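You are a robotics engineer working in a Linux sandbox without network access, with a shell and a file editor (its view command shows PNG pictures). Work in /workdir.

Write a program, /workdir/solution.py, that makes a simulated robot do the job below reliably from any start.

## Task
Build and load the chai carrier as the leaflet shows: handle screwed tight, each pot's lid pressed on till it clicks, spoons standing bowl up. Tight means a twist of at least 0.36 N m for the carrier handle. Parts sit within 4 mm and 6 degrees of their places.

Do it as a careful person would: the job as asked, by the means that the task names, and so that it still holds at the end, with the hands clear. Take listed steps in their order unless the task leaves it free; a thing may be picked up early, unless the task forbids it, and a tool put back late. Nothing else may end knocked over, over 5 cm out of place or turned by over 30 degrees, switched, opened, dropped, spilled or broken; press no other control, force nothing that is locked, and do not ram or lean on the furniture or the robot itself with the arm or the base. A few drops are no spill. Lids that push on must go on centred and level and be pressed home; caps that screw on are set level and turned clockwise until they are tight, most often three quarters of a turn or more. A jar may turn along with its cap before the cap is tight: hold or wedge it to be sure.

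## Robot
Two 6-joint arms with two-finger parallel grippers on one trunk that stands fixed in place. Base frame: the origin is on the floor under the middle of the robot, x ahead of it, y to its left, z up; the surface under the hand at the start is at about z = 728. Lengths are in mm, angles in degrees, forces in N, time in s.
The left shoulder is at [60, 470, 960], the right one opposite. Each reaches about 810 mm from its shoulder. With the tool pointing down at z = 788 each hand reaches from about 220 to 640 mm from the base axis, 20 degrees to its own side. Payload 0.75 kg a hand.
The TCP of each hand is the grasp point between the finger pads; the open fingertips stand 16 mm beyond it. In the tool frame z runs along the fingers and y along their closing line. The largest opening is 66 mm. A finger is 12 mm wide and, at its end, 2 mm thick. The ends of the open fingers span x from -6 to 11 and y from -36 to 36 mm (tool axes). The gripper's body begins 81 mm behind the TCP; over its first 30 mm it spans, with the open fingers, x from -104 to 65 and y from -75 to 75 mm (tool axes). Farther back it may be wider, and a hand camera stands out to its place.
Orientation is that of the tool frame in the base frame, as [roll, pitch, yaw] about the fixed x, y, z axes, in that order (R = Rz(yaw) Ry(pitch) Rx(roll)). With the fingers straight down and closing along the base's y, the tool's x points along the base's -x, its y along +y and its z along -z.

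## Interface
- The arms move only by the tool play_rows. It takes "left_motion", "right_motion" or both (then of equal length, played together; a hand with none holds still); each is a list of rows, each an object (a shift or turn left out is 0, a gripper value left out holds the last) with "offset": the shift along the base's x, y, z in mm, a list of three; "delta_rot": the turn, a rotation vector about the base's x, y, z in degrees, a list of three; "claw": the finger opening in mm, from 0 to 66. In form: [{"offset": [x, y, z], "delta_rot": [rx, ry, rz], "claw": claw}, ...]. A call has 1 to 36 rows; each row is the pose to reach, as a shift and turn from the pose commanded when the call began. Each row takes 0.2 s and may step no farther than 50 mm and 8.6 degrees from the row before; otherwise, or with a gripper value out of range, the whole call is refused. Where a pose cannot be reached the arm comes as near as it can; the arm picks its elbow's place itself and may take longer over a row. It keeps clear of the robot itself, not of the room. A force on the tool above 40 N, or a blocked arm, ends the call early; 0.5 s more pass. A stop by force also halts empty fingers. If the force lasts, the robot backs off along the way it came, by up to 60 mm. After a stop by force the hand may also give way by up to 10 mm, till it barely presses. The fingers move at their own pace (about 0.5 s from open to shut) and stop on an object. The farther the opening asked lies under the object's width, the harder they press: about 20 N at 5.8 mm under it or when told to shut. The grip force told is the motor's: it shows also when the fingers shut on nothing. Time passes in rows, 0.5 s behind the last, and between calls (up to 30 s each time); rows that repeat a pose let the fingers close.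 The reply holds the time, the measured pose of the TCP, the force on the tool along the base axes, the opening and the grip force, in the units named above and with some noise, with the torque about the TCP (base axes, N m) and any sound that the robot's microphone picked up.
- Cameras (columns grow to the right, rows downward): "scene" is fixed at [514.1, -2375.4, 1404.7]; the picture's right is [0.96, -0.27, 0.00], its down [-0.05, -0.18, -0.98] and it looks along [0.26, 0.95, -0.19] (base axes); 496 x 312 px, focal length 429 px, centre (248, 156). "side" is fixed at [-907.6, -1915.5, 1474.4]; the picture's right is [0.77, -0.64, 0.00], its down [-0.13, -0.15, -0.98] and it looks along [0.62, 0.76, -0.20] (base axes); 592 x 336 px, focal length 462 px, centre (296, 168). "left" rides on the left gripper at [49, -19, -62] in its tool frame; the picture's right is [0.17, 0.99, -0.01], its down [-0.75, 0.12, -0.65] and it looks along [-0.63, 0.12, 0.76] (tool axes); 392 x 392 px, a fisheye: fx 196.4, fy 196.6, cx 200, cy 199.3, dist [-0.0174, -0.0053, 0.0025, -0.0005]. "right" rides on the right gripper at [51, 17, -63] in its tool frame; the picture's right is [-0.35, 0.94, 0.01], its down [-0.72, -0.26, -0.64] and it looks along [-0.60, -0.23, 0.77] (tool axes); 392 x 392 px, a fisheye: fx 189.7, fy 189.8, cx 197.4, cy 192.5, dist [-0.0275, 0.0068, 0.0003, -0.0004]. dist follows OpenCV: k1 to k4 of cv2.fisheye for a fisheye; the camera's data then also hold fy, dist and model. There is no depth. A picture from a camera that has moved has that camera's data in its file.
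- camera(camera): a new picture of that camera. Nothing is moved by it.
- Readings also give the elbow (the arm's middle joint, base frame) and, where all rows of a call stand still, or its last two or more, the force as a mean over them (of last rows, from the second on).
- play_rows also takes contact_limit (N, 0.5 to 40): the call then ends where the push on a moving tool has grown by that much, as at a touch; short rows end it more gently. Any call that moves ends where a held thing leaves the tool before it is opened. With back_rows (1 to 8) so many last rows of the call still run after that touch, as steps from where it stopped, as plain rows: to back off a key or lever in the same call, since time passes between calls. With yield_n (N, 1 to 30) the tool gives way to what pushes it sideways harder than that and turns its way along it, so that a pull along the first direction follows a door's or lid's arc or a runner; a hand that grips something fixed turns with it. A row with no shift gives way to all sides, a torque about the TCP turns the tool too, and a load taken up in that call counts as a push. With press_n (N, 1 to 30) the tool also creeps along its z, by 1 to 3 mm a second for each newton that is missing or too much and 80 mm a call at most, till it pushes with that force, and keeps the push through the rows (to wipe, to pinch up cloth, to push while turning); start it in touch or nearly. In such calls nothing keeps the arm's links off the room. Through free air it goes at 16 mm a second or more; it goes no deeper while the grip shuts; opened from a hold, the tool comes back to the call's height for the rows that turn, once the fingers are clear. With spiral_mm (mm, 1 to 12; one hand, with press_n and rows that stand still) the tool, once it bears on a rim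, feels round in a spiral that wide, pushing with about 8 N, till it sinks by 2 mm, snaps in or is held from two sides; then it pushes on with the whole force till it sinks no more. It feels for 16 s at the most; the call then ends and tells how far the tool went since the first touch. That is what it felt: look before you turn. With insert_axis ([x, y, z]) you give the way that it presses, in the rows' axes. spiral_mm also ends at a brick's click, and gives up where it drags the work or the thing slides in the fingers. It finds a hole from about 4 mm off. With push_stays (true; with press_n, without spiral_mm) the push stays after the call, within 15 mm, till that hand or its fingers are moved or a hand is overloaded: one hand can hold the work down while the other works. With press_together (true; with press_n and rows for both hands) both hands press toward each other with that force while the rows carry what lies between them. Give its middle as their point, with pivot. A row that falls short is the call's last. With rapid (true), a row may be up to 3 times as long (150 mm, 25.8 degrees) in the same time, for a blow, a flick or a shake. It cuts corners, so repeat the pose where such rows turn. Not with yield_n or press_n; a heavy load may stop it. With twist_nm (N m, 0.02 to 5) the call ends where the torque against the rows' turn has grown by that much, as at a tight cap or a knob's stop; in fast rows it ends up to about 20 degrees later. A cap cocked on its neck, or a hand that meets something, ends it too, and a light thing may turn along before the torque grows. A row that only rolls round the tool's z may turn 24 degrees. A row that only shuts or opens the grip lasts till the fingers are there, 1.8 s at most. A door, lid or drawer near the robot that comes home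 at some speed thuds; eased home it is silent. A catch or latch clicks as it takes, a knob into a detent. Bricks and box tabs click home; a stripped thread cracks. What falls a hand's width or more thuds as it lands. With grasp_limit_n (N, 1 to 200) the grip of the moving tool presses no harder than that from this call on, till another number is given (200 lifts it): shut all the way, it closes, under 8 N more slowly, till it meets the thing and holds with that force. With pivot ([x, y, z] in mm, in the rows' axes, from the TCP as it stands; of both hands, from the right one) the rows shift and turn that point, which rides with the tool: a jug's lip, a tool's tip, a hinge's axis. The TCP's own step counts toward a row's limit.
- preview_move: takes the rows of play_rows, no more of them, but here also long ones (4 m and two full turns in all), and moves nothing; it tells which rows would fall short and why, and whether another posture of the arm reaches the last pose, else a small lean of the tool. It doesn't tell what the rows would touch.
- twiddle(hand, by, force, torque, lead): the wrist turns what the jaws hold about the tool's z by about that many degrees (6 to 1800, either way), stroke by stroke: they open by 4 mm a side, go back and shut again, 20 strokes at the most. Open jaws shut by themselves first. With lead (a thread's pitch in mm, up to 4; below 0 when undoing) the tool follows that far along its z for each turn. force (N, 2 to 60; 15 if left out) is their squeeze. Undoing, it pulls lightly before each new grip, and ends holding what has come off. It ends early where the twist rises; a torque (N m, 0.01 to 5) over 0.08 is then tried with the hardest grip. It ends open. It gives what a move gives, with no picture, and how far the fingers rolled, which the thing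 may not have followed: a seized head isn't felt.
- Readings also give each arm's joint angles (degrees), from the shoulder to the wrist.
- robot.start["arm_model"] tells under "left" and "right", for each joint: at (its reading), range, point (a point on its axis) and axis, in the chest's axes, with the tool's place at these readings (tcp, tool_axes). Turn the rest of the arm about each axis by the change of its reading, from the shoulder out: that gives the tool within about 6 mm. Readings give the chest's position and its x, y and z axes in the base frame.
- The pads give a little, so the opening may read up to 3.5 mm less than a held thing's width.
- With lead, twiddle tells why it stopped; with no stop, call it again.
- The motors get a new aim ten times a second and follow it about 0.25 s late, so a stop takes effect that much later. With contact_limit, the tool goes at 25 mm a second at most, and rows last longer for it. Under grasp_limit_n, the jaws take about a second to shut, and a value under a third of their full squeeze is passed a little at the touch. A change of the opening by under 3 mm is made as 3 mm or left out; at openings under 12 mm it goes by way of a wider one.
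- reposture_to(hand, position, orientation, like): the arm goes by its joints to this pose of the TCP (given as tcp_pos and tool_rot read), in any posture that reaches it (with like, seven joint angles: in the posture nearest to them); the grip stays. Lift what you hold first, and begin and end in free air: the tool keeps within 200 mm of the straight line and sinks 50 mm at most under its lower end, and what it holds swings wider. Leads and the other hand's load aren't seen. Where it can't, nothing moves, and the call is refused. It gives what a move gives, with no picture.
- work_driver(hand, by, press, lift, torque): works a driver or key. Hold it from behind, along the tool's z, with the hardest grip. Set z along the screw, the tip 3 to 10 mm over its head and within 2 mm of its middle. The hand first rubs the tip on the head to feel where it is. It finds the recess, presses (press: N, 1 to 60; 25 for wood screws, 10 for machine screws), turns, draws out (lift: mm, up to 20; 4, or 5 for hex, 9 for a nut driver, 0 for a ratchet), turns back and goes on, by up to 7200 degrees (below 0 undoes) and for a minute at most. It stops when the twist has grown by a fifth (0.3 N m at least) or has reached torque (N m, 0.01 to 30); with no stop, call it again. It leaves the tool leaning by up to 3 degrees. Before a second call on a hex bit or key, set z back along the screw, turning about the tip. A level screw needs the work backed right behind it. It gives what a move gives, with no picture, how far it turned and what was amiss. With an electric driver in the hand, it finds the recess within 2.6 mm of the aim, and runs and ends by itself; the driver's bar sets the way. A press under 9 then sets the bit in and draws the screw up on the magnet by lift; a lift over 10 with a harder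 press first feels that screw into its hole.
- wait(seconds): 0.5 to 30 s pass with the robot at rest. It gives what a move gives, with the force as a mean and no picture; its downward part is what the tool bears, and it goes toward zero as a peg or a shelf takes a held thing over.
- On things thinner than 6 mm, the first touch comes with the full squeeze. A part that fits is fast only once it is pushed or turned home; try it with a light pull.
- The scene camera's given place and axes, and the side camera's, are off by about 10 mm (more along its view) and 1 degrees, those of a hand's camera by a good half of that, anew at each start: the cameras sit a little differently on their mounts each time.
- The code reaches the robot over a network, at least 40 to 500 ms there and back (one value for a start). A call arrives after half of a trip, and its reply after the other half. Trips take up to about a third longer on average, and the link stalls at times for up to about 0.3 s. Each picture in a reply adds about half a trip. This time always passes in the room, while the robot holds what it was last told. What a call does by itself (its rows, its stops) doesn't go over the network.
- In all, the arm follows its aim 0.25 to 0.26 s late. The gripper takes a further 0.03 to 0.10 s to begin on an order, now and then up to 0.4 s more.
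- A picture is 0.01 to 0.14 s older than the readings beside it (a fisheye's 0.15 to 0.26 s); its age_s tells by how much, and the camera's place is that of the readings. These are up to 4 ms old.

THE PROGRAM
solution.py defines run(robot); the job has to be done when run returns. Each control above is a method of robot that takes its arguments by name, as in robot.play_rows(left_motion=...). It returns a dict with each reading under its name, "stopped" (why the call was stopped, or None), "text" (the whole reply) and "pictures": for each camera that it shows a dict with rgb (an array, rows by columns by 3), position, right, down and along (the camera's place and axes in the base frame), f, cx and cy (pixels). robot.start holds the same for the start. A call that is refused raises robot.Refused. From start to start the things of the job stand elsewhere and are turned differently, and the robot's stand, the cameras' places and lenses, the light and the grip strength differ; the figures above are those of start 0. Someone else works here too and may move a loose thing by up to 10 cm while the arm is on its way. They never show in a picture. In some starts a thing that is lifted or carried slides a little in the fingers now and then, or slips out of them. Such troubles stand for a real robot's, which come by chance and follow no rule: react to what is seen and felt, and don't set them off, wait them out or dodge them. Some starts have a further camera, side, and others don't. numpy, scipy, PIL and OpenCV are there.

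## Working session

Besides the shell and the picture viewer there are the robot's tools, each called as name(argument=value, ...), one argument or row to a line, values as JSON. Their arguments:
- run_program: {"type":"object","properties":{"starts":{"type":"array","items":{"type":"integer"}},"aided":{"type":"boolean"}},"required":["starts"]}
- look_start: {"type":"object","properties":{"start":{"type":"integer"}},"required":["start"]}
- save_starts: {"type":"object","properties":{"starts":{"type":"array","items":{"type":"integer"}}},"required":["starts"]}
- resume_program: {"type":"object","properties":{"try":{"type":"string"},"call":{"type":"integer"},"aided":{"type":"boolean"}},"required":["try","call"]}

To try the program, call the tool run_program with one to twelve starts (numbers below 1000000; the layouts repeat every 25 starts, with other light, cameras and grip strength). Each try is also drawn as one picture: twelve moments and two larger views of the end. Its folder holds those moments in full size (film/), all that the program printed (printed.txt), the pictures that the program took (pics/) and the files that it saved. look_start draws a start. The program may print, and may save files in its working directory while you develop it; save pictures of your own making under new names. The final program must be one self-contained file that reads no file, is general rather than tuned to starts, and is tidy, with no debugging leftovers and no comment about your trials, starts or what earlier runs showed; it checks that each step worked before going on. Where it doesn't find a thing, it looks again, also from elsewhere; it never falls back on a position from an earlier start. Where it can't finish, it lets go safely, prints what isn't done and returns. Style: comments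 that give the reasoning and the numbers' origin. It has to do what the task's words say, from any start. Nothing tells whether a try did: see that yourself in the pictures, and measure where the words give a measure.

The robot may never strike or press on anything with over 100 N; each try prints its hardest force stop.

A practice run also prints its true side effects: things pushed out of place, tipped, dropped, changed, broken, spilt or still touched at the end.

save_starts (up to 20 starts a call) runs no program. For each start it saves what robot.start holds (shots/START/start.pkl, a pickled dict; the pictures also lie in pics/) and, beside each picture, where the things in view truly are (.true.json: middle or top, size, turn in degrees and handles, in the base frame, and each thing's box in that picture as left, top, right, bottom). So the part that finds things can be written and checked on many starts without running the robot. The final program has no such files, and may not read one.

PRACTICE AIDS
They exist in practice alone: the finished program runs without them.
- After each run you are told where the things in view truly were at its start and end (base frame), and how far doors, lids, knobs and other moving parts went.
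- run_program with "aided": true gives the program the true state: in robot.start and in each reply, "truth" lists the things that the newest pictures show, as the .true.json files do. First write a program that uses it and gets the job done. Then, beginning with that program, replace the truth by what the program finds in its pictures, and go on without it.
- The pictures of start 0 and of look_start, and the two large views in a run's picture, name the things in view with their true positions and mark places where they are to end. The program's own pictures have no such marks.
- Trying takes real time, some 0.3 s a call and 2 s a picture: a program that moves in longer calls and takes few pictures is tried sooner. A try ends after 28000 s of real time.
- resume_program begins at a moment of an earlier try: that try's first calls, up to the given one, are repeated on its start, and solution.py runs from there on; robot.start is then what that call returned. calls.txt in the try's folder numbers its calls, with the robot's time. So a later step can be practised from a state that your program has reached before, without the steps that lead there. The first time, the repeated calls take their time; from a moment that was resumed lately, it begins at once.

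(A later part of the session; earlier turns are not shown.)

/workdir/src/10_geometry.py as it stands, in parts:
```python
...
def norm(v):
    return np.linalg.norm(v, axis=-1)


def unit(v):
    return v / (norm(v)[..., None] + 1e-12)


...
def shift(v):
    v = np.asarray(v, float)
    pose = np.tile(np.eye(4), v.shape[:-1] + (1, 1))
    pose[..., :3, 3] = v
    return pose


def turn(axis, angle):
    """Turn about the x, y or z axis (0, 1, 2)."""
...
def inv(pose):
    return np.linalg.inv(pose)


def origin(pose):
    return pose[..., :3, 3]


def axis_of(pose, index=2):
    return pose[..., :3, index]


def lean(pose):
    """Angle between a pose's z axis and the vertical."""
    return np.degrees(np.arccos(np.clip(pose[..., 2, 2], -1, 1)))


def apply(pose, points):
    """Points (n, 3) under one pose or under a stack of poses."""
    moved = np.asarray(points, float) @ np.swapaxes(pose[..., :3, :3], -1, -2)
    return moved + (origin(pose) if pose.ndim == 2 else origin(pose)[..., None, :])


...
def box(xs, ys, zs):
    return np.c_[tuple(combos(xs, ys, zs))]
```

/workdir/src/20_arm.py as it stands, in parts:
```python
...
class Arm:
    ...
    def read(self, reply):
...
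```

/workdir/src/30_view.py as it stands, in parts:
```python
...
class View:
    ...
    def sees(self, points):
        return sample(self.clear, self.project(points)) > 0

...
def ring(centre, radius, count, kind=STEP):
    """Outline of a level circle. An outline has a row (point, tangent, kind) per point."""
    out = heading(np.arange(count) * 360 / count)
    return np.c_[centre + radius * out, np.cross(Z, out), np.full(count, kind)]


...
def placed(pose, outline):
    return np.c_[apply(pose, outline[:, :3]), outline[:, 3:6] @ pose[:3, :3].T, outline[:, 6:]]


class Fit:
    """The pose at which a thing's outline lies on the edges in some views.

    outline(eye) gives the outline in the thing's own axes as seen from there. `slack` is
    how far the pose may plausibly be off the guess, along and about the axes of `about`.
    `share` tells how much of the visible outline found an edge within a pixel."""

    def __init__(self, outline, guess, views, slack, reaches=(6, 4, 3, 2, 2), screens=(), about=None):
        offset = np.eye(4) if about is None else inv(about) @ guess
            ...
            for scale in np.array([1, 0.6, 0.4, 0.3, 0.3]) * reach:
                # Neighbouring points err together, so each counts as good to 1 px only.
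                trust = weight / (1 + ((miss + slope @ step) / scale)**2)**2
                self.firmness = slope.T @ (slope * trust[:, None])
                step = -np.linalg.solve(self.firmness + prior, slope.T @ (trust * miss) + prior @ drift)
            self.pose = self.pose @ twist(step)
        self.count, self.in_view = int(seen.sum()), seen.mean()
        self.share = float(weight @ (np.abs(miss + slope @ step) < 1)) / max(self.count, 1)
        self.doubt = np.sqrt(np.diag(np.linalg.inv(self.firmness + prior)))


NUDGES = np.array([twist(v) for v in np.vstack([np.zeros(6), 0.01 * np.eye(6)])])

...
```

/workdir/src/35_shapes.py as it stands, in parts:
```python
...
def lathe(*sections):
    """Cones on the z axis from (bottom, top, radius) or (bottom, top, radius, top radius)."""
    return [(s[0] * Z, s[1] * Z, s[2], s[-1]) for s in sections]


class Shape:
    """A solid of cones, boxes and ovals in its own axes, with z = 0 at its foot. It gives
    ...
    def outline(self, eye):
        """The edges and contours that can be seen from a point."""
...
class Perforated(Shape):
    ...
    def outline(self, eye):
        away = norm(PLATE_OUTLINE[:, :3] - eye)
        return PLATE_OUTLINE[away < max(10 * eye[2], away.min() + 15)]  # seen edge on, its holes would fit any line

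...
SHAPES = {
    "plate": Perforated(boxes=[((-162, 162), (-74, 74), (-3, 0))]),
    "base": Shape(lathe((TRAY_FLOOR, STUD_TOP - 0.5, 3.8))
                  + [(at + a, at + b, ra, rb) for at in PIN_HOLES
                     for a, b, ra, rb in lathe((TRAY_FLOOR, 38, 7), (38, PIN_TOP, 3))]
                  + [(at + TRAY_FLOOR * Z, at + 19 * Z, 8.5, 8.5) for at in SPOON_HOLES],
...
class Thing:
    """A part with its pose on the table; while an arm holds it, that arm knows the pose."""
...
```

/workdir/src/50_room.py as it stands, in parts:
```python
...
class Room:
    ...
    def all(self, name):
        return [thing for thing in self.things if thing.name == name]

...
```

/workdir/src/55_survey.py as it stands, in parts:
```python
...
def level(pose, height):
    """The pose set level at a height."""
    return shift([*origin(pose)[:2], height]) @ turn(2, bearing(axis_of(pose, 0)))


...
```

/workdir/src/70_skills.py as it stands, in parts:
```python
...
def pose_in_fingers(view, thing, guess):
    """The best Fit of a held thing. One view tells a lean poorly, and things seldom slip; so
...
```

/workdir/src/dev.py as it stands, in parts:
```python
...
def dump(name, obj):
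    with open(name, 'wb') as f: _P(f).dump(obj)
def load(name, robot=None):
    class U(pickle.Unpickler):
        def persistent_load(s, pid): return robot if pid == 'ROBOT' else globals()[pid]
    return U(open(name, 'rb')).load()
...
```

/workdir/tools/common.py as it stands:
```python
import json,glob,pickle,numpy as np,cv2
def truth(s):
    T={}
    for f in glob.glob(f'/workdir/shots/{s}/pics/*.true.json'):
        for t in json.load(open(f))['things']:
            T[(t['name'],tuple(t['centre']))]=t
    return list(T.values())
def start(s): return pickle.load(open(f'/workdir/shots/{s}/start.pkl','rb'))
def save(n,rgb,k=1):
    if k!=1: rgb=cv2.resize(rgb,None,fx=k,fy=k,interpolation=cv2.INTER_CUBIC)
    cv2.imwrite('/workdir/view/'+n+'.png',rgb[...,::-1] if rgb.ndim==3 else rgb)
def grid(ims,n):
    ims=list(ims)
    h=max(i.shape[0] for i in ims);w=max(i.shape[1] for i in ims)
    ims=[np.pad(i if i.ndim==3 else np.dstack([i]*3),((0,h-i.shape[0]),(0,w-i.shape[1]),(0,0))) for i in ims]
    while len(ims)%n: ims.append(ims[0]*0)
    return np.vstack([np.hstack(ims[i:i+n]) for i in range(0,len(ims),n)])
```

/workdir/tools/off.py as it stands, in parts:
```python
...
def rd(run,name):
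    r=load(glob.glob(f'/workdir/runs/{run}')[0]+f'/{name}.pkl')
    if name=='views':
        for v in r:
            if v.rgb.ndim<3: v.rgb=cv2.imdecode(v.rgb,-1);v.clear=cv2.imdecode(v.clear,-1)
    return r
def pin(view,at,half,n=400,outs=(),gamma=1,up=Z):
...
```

View /workdir/view/a.png

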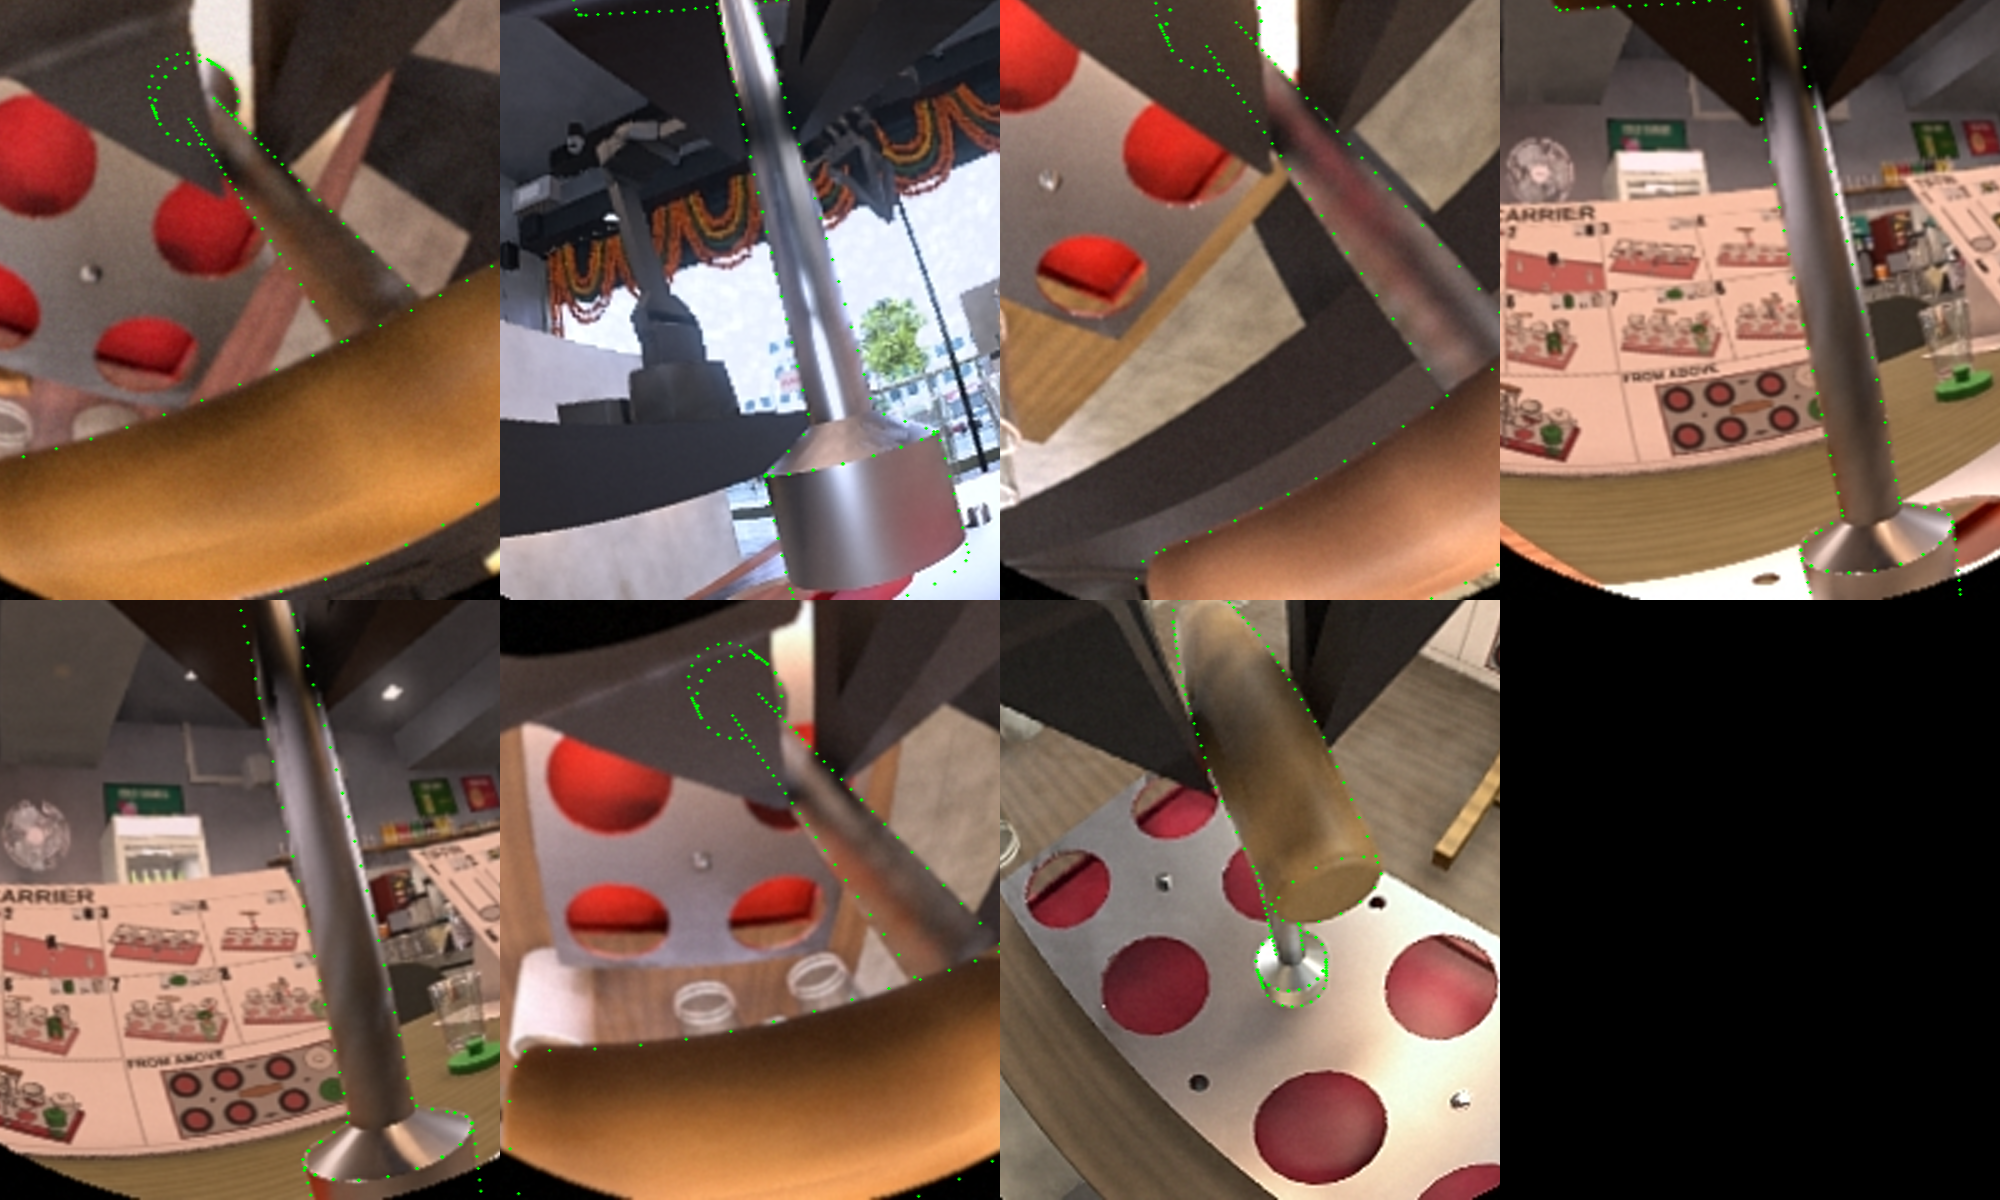

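```bash
cd /workdir/tools; cat > e.py <<'E'
exec(open('off.py').read())
import os
H=[]
for d in sorted(glob.glob('/workdir/runs/046*_start*')+glob.glob('/workdir/runs/039*_start*')):
  d=d.split('/')[-1]
  if not os.path.exists(f'../runs/{d}/ck_6.pkl'): continue
  V=rd(d,'views');R=rd(d,'rec');c4=rd(d,'ck_4')[0]
  for r in R:
    if r[0]=='carrier' and r[1]>c4:
        v=V[r[3][0]];P=r[3][2];h=[x for x in v.truth if 'handle' in x['name']];p=[x for x in v.truth if x['name']=='ring plate']
        if not h or not p or norm(v.eye-apply(P,70*Z))>170: continue
        f=Fit(SHAPES['plate'].outline,P,[v],(3,3,3,.3,.3,1),(3,2,2))
        if f.count>150 and f.share>.65: H.append((v,level(f.pose,origin(f.pose)[2])@turn(2,h[0]['yaw']-p[0]['yaw'])))
dump('/tmp/H2.pkl',H);print(len(H))
ims=[]
for z,half in((15,25),(132,50)):
    S=sorted([h for h in H if h[0].sees(apply(h[1],box((-half*.7,half*.7),[0],(z-12,z+12)))).all()],key=lambda h:norm(h[0].eye-apply(h[1],z*Z)))[:4]
    ims+=[pin(v,apply(p,z*Z),half,480,[placed(p,SHAPES['handle'].outline(apply(inv(p),v.eye)))]) for v,p in S]
save('a',grid(ims,4))
E
python3 e.py
```

```text
71
```

View /workdir/view/a.png

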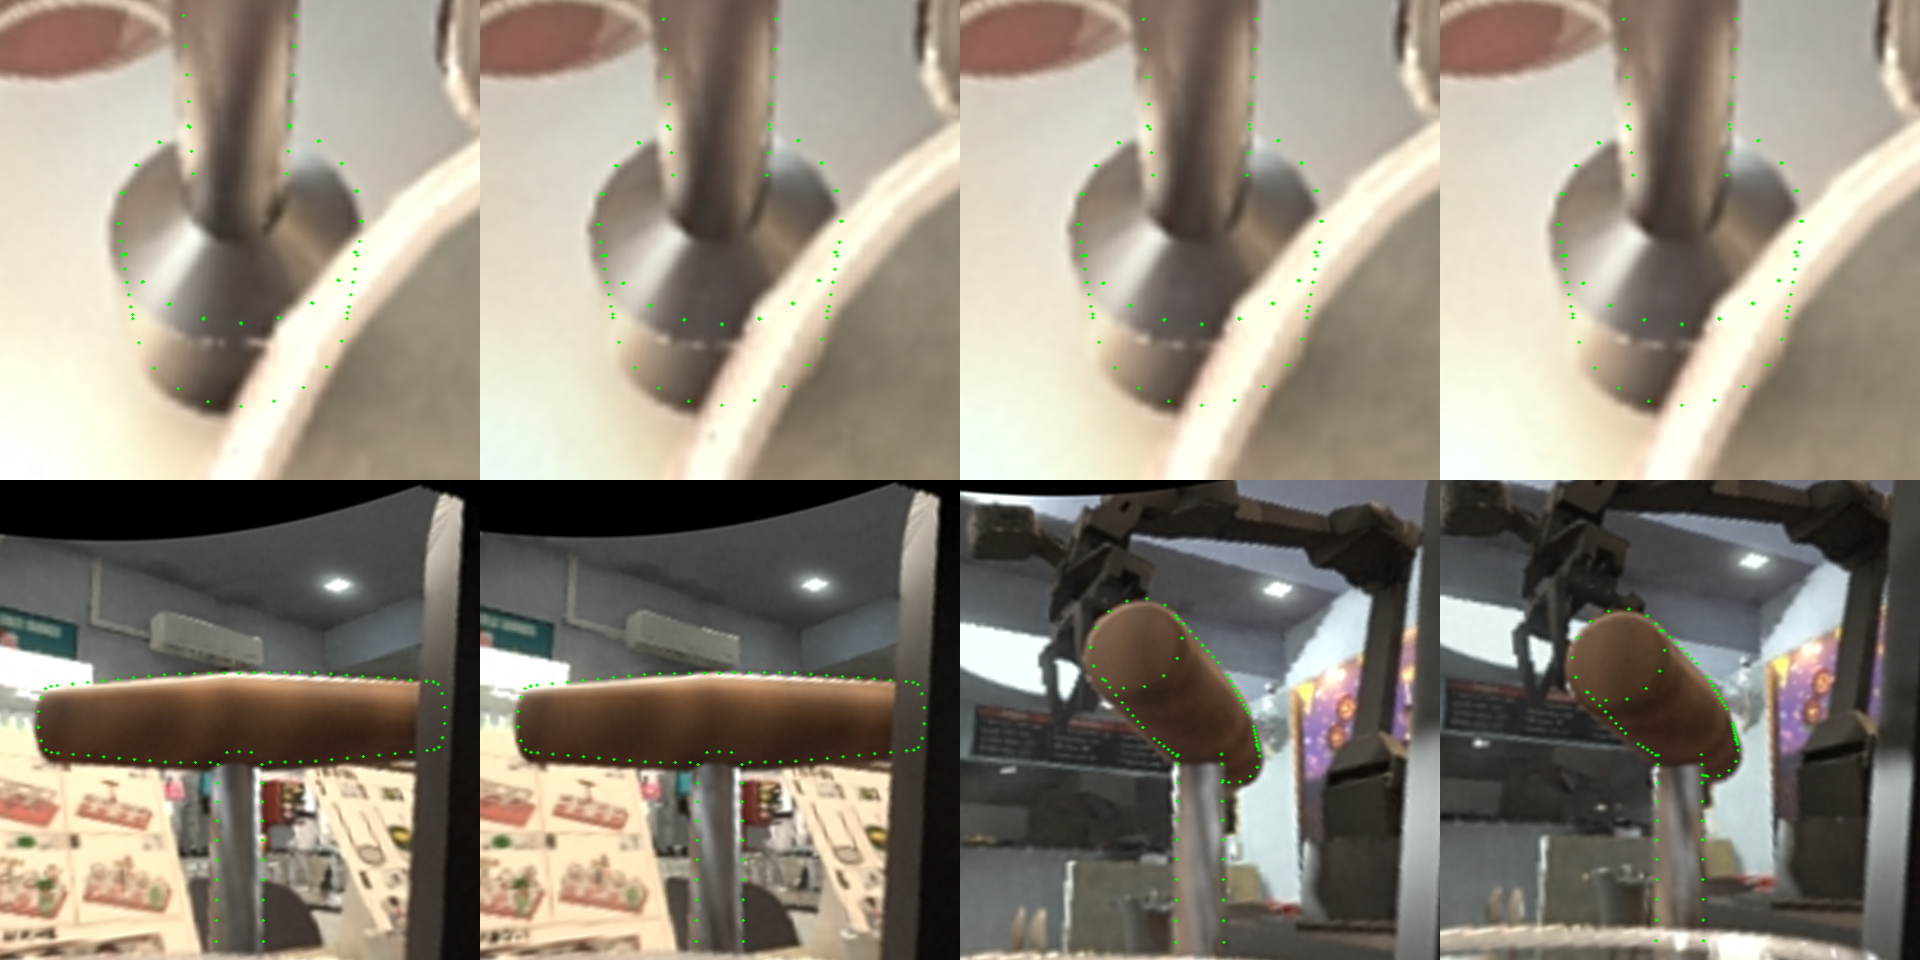

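```bash
cd /workdir/tools; cat > e.py <<'E'
exec(open('off.py').read())
src=open('../src/30_view.py').read();i=src.index('class Fit');j=src.index('NUDGES =')
exec(src[i:j].replace("        self.doubt =","        self.fine=float(weight @ np.exp(-((miss+slope@step)/.6)**2))/max(self.count,1)\n        self.doubt ="))
H=load('/tmp/H2.pkl')[::2]
def make(rs,hs,hc,r,B,rm,re,L):
    return Shape(lathe((0,hs,rs),(hs,hc,rs-.1,r),(hc,B-9,r))+[(x0*X+B*Z,x1*X+B*Z,r0,r1) for x0,x1,r0,r1 in((-L,0,re,rm),(0,L,rm,re))])
def score(p):
    S=make(*p);return np.mean([Fit(S.outline,P,[v],(.6,.6,.6,.3,.3,1),(2,2,1.5)).fine for v,P in H])
p=np.array([13,17,24,5,132,10,8,40.]);best=score(p);print(best)
for k in (1,.5):
  for i,st in enumerate((.4,1,1,.2,.6,.4,.4,.8)):
    for s in (1,-1):
        while True:
            q=p.copy();q[i]+=s*st*k;c=score(q)
            if c>best: best,p=c,q
            else: break
  print(best,p,flush=True)
E
python3 e.py 2>&1 | tail -5
```

```text
0.5249746769539607
0.5665601366149691 [ 12.6  18.   26.    4.8 131.4  10.4   8.   39.2]
0.5764555763906459 [ 12.8  17.5  25.5   4.9 131.4  10.6   8.   39.2]
```

```bash
cd /workdir/tools; cat > e.py <<'E'
exec(open('off.py').read())
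H=[h for h in load('/tmp/H.pkl') if h[0]=='handle']
def make(rs,hs,hc,r,B,rm,re,L):
    return Shape(lathe((0,hs,rs),(hs,hc,rs-.1,r),(hc,B-9,r))+[(x0*X+B*Z,x1*X+B*Z,r0,r1) for x0,x1,r0,r1 in((-L,0,re,rm),(0,L,rm,re))])
for S in (SHAPES['handle'],make(12.8,17.5,25.5,4.9,131.4,10.6,8,39.2),make(12.9,17.5,25.5,5,131.2,10.8,8,39.6)):
    E=[]
    for k,v,p,e,o,P,d in H:
        t=Thing('handle',p);true_mid=t.middle-e;t.shape=S
        for _ in range(2): f=pose_in_fingers(v,t,t.pose);t.pose=f.pose
        u=unit((t.middle-v.eye)*[1,1,0]);e=t.middle-true_mid
        E.append([e@u,e[2],f.share,np.degrees(axis_of(t.pose)@u),o['tilt'],lean(t.pose)-o['tilt']])
    E=np.array(E);print(E.mean(0),E.std(0));print(E[:,0].round(1));print(E[:,3].round(1))
print(E[:,4])
E
python3 e.py 2>&1 | tail -12
```

```text
[-2.76 -0.5   0.85  0.72  1.73 -0.2 ] [2.02 1.47 0.05 1.52 0.96 1.3 ]
[-1.2 -2.4 -0.6 -2.1 -3.4 -0.8 -1.2 -2.4 -5.5 -9.1 -1.1 -3.9 -3.3 -2.8 -6.5 -2.8 -2.6 -2.6 -0.5 -1.1 -2.4 -2.3]
[ 0.7  0.7  0.1  0.1  2.6  2.   0.3  0.3  3.2 -2.6  2.6  2.1  2.4  0.6  0.7  1.4 -1.   1.   1.1  0.3 -3.1  0.2]
[-0.78  0.32  0.9   1.02  1.73 -0.07] [0.94 1.07 0.05 1.55 0.96 0.78]
[ 0.2 -0.9  0.8 -0.4 -1.2  0.3  0.5 -1.4 -2.  -1.4 -0.6 -1.2 -0.6 -0.5  0.2 -2.  -2.2 -2.8 -1.1  0.5 -0.3 -0.8]
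[ 1.3  1.6 -0.2  0.8  1.8  2.6  0.6  2.6  2.3  3.3 -0.7 -0.3  0.7 -0.4  4.3  0.4 -1.8  0.9  1.1  0.2 -1.6  3. ]
[-0.68  0.34  0.9   0.88  1.73 -0.13] [1.04 1.03 0.05 1.45 0.96 0.85]
[ 0.3 -0.8  1.2 -0.2 -0.8  0.2  0.7 -1.5 -1.3 -1.3 -0.5 -0.8 -0.5 -0.3 -3.6 -1.5 -1.6 -2.3 -0.5  0.8  0.1 -0.8]
[ 1.5  1.8 -0.1  1.   1.6  2.8  1.   3.3  2.2  3.1 -0.8 -0.7  0.6 -1.3  1.3  0.3 -2.   0.8  1.   0.5 -1.2  2.8]
[2. 2. 0. 1. 1. 3. 1. 2. 2. 3. 2. 2. 1. 3. 4. 1. 2. 1. 2. 0. 1. 2.]
```

```bash
cd /workdir/tools; cat > e.py <<'E'
exec(open('off.py').read())
H=[h for h in load('/tmp/H.pkl') if h[0]=='spoon'];print(len(H))
ims=[]
for k,v,p,e,o,P,d in H[::3][:8]:
    ims.append(pin(v,apply(p,75*Z),48,480,[placed(p,SHAPES[k].outline(apply(inv(p),v.eye)))]))
save('a',grid(ims,4))
def make(r,c,a,b,h):
    return Shape(lathe((0, 86, r)), ovals=[(c * Z, np.array([a, b, h]))],lines=[ring(0, r, 40)])
for S in (make(2.7,102,12,3.5,18),make(2.6,102,12,3.5,18),make(2.5,102,12,3.5,18),make(2.6,102,11.5,3.5,18),make(2.6,102,12,3,18),make(2.6,102,12,2.5,18),make(2.6,103,12,3,17)):
    E=[]
    for k,v,p,e,o,P,d in H:
        t=Thing('spoon',p);true_mid=t.middle-e;t.shape=S
        f=Fit(S.outline,shift(-e/2)@p,[v],(1.5,1.5,1.5,.7,1,10),(3,2,2),about=v.tool@shift([2.5,0,10]));t.pose=f.pose
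        u=unit((t.middle-v.eye)*[1,1,0]);e=t.middle-true_mid
        E.append([e@u,e[2],f.share,lean(t.pose)-o['tilt']])
    E=np.array(E);print(np.median(E,0),E.mean(0)[2].round(3),E.std(0))
E
python3 e.py 2>&1 | tail -12
```

```text
38
[ 0.42 -0.35  0.86 -0.76] 0.866 [0.95 0.58 0.08 0.77]
[ 0.34 -0.35  0.89 -0.68] 0.88 [0.95 0.58 0.07 0.75]
[ 0.25 -0.3   0.89 -0.6 ] 0.881 [0.96 0.63 0.07 0.76]
[ 0.33 -0.33  0.89 -0.7 ] 0.881 [0.95 0.59 0.07 0.75]
[ 0.33 -0.32  0.89 -0.71] 0.881 [0.95 0.6  0.07 0.76]
[ 0.35 -0.35  0.89 -0.68] 0.878 [0.95 0.6  0.08 0.75]
[ 0.36 -0.35  0.88 -0.71] 0.877 [0.94 0.59 0.07 0.75]
```

View /workdir/view/a.png

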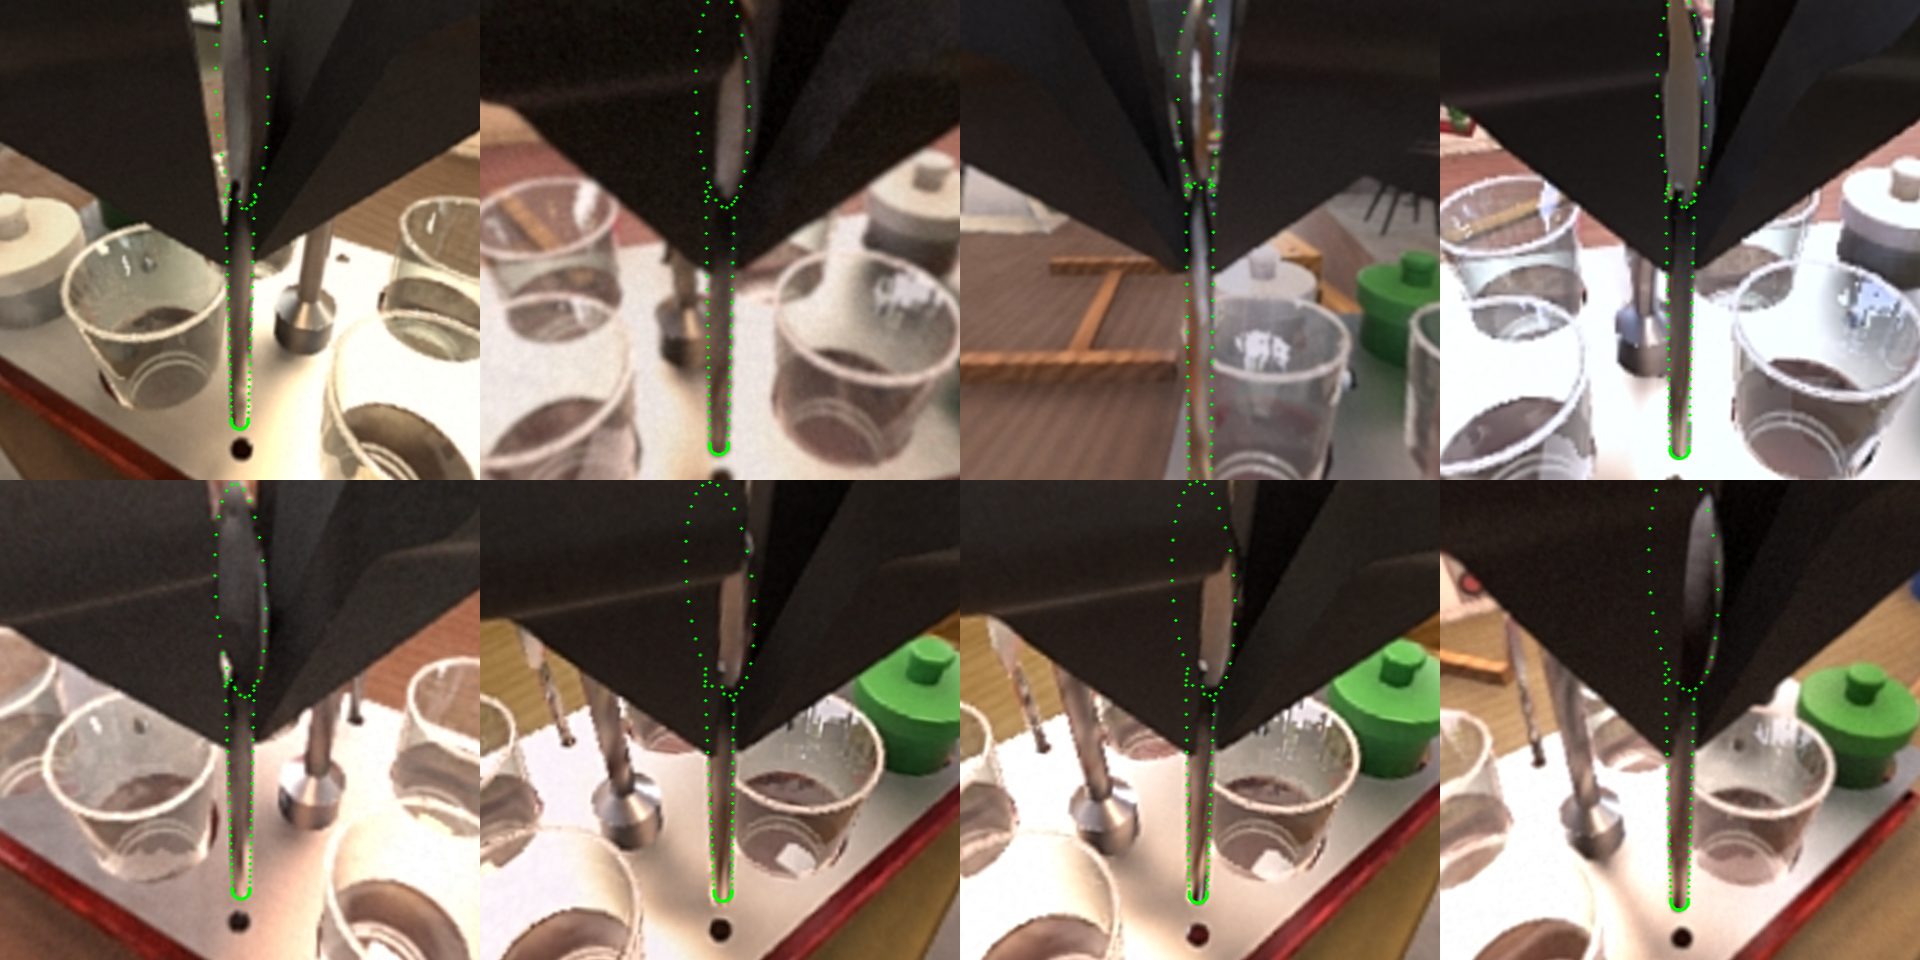

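```bash
cd /workdir && wc -l src/* && cat src/35_shapes.py && cat build.sh
```

```text
   136 src/10_geometry.py
   218 src/20_arm.py
   229 src/30_view.py
   178 src/35_shapes.py
   140 src/40_calib.py
   187 src/45_find.py
   215 src/50_room.py
   157 src/55_survey.py
   159 src/60_plan.py
   359 src/70_skills.py
   351 src/80_job.py
    74 src/90_run.py
    87 src/dev.py
  2490 total
# --------------------------------------------------------------------------------------
# The parts. All sizes were measured in close pictures of the hand cameras.
# --------------------------------------------------------------------------------------
def spheres(points, radius):
    return np.c_[points, np.broadcast_to(radius, len(points))]


def rod(a, b, radius, spacing):
    return spheres(np.linspace(a, b, int(norm(np.subtract(b, a)) / spacing) + 2), radius)


@functools.lru_cache(maxsize=200)
def hull_faces(corners):
    return np.unique(ConvexHull(np.reshape(corners, (-1, 3))).equations.round(4), axis=0)


def faces_of(piece):
    return hull_faces(tuple(piece.ravel().tolist()))


def lathe(*sections):
    """Cones on the z axis from (bottom, top, radius) or (bottom, top, radius, top radius)."""
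    return [(s[0] * Z, s[1] * Z, s[2], s[-1]) for s in sections]


class Shape:
    """A solid of cones, boxes and ovals in its own axes, with z = 0 at its foot. It gives
    its outline for the cameras, convex pieces for when it is carried, and spheres for when
    it is in the way."""

    def __init__(self, cones=(), boxes=(), ovals=(), lines=(), spacing=4.0, see_through=False):
        self.cones, self.ovals, self.spacing, self.see_through = cones, ovals, spacing, see_through
        self.pieces, lines, balls = [], list(lines), []
        ends = [(*point, radius) for a, b, ra, rb in cones for point, radius in ((a, ra), (b, rb))]
        for a, b, ra, rb in cones:
            rims = [(frame(point, b - a, Y), radius) for point, radius in ((a, ra), (b, rb))]
            self.pieces.append(np.vstack([placed(at, ring(0, r, 14))[:, :3] for at, r in rims]))
            for at, r in rims:
                balls += [spheres(placed(at, ring(0, k * r, int(k * r * 0.7) + 3))[:, :3], 0.3) for k in (1, 0.6)]
                if not see_through and ends.count((*origin(at), r)) == 1:  # not a smooth joint
                    lines.append(placed(at, ring(0, r, int(5 * r / spacing) + 6)))
            part = np.linspace(0, 1, int(norm(b - a) / 8) + 3)[1:-1]
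            balls.append(spheres(a + np.outer(part, b - a), np.minimum(
                ra + part * (rb - ra), np.minimum(part, 1 - part) * norm(b - a))))
        for xs, ys, zs in boxes:
            corners = box(xs, ys, zs)
            self.pieces.append(corners)
            lines += [edge(a, b, int(norm(b - a) / spacing / 2) + 1)
                      for i, a in enumerate(corners) for b in corners[:i] if np.sum(a != b) == 1]
            balls.append(spheres(box(*[np.linspace(hi, lo, int((hi - lo) / spacing / 2.7) + 1)
                                       for lo, hi in (xs, ys, zs)]), 0.3))
        for centre, radii in ovals:
            self.pieces.append(centre + radii * unit(box(*[(-1, 0, 1)] * 3)))
            balls.append(spheres(self.pieces[-1], 0.5))
        self.lines, self.spheres = np.vstack(lines), np.vstack(balls)
        self.faces = [faces_of(piece) for piece in self.pieces]
        self.corners = np.vstack(self.pieces)
        self.middle = (self.corners.min(0) + self.corners.max(0)) / 2
        self.size = norm(self.corners - self.middle).max()

    def outline(self, eye):
        """The edges and contours that can be seen from a point."""
        lines = [self.lines]
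        for a, b, ra, rb in self.cones:
            at = frame(a, b - a, eye - a)
            away, _, height = apply(inv(at), eye)
            facing = (ra + (rb - ra) * height / norm(b - a)) / away
            if abs(facing) < 0.95:
                for out in heading(np.degrees(np.arccos(facing)) * np.array([1, -1])) @ at[:3, :3].T:
                    lines.append(edge(a + ra * out, b + rb * out, int(norm(b - a) / self.spacing) + 2))
        for centre, radii in self.ovals:
            circle = placed(frame(0 * Z, (eye - centre) / radii, X + Y + Z), ring(0, 1, 30))
            lines.append(np.c_[centre + circle[:, :3] * radii, unit(circle[:, 3:6] * radii), circle[:, 6]])
        lines = np.vstack(lines)
        return lines[~self.hides(lines[:, :3] + 0.3 * unit(eye - lines[:, :3]), eye, -0.1)]

    def hides(self, points, eye, margin):
        """Which of the points lie behind this solid, grown by a margin."""
        hidden = np.zeros(len(points), bool)
        for faces in [] if self.see_through else self.faces:
            near = points @ faces[:, :3].T + faces[:, 3] - margin
            fall = near - (faces[:, :3] @ eye + faces[:, 3] - margin) + 1e-9
            enters = np.where(fall > 0, near / fall, 0).max(1).clip(0)
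            hidden |= enters < np.where(fall < 0, near / fall, 1).min(1).clip(max=1)
        return hidden


# The ring plate and the base have x along their length; the plate has z = 0 on its top.
BIG_HOLES = box((-128, -50, 50, 128), (40, -40), [0])
PIN_HOLES = box((-89, 89), [0], [0])
SPOON_HOLES = box([0], (58, -58), [0])
HOLE_RADIUS = 25.7
PLATE_OUTLINE = np.vstack([ring(c, HOLE_RADIUS, 28) for c in BIG_HOLES]
                          + [ring(c, 3.9, 8) for c in (*PIN_HOLES, 0 * Z)]
                          + [ring(c, 3.4, 8) for c in SPOON_HOLES] + [rectangle(162.2, 74.2, 0)])
# Heights above the table: the plate's top on its wooden rest, and the parts of the carrier.
PLATE_REST, TRAY_FLOOR, PLATE_SEAT, PIN_TOP, STUD_TOP = 19.0, 4.0, 41.0, 48.0, 56.0
LEANING = turn(0, -20)  # a leaflet
BAR_HEIGHT = 132.5  # the axis of the handle's wooden bar above its socket's mouth


class Perforated(Shape):
    """The ring plate: thin, and things show through its holes."""

    def outline(self, eye):
        away = norm(PLATE_OUTLINE[:, :3] - eye)
        return PLATE_OUTLINE[away < max(10 * eye[2], away.min() + 15)]  # seen edge on, its holes would fit any line

    def hides(self, points, eye, margin):
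        crossing = points + (eye - points) * (points[:, 2:] / (points[:, 2:] - eye[2] + 1e-9))
        return ((points[:, 2] * eye[2] < -np.abs(eye[2])) & np.all(np.abs(crossing) < [163, 75, 1], 1)
                & (cdist(crossing, BIG_HOLES).min(1) > HOLE_RADIUS - margin))


SHAPES = {
    "plate": Perforated(boxes=[((-162, 162), (-74, 74), (-3, 0))]),
    "base": Shape(lathe((TRAY_FLOOR, STUD_TOP - 0.5, 3.8))
                  + [(at + a, at + b, ra, rb) for at in PIN_HOLES
                     for a, b, ra, rb in lathe((TRAY_FLOOR, 38, 7), (38, PIN_TOP, 3))]
                  + [(at + TRAY_FLOOR * Z, at + 19 * Z, 8.5, 8.5) for at in SPOON_HOLES],
                  boxes=[((-165, 165), (-77, 77), (0, 10))]),
    "sleeve": Shape(lathe((0, 34, 11)), lines=[ring(34 * Z, 4.6, 10)], spacing=3),
    "handle": Shape(lathe((0, 20, 12.3), (20, 26, 12.2, 4.5), (26, BAR_HEIGHT - 8, 4.5))
                    + [(x0 * X + BAR_HEIGHT * Z, x1 * X + BAR_HEIGHT * Z, r0, r1)
                       for x0, x1, r0, r1 in ((-40, -14, 7, 9.3), (-14, 14, 9.3, 9.3), (14, 40, 9.3, 7))]),
    "glass": Shape(lathe((0, 85, 21, 28.5)), spacing=9, see_through=True,
                   lines=[ring(85 * Z, 27.7, 44, RIDGE), ring(7 * Z, 20, 16, RIDGE), ring(1 * Z, 20, 20, RIDGE)]),
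    "pot": Shape(lathe((0, 70, 24.9)), lines=[ring(70 * Z, 22.9, 30)]),
    "lid": Shape(lathe((0, 11, 28), (11, 22, 6), (22, 27, 8))),
    "spoon": Shape(lathe((0, 86, 2.7)), ovals=[(102 * Z, np.array([12, 3.5, 18]))],
                   lines=[ring(0, 2.7, 40)]),  # its tip is small, but counts much
    # Not parts of the carrier: the plate's rest, and the block that the spoons stand in.
    "rest": Shape(boxes=[((-95, -83), (-69, 69), (0, 16)), ((83, 95), (-69, 69), (0, 16)),
                         ((-84, 84), (-6, 6), (0, 6))]),
    "block": Shape(boxes=[((-40, 40), (-22, 22), (6, 36)), ((-100, 40), (-30, 30), (0, 6))], spacing=3),
    # Only in the way: the tiffin's bowls, and the leaflets, which lean back over their feet.
    "bowl": Shape(lathe((0, 52, 50)), spacing=6),
    "leaflet": Shape(boxes=[((-206, 206), (0, 3), (0, 300))], spacing=9,
                     lines=[placed(inv(LEANING), edge([x, 0, 1], [x, 150, 1], 16)) for x in (-207, 207)]),
}
SHAPES["leaflet"].spheres[:, 3] = 12  # its place is found only roughly
BLOCK_HOLES = box((-22, 22), [0], [6])


class Thing:
    """A part with its pose on the table; while an arm holds it, that arm knows the pose."""

    def __init__(self, name, pose):
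        self.name, self.kind = name, name.split()[-1]
        self.shape, self.pose = SHAPES[self.kind], pose
        self.seat = None  # once it is fitted: its pose in the axes of the base

    @property
    def middle(self):
        return apply(self.pose, self.shape.middle)

    @property
    def stands_in_hole(self):
        return self.kind == "spoon" and lean(self.pose) < 20

    def spheres(self):
        return spheres(apply(self.pose, self.shape.spheres[:, :3]), self.shape.spheres[:, 3])

    def takes_up(self, point, margin):
        """Whether it stands on that spot of the table."""
        local = apply(inv(self.pose), np.r_[point[:2], self.middle[2]])
        if self.kind == "base":
            local[2] = TRAY_FLOOR
        return any(np.all(faces[:, :3] @ local + faces[:, 3] < margin) for faces in self.shape.faces)

    def hides(self, points, eye):
        """Which points it hides from the eye."""
        rays = unit(points - eye)
        if norm(np.cross(rays, self.middle - eye)).min() > self.shape.size:
            return np.zeros(len(points), bool)
        return self.shape.hides(apply(inv(self.pose), points), apply(inv(self.pose), eye), 1.0)


#!/bin/bash
# build.sh exp/file.py -> dev build ; build.sh -> final build
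cd /workdir
if [ -n "$1" ]; then cat src/[0-9]*.py src/dev.py "$@" > solution.py; else cat src/[0-9]*.py | grep -v '#DEV' > solution.py; fi
python3 -c "exec(open('solution.py').read())"
```

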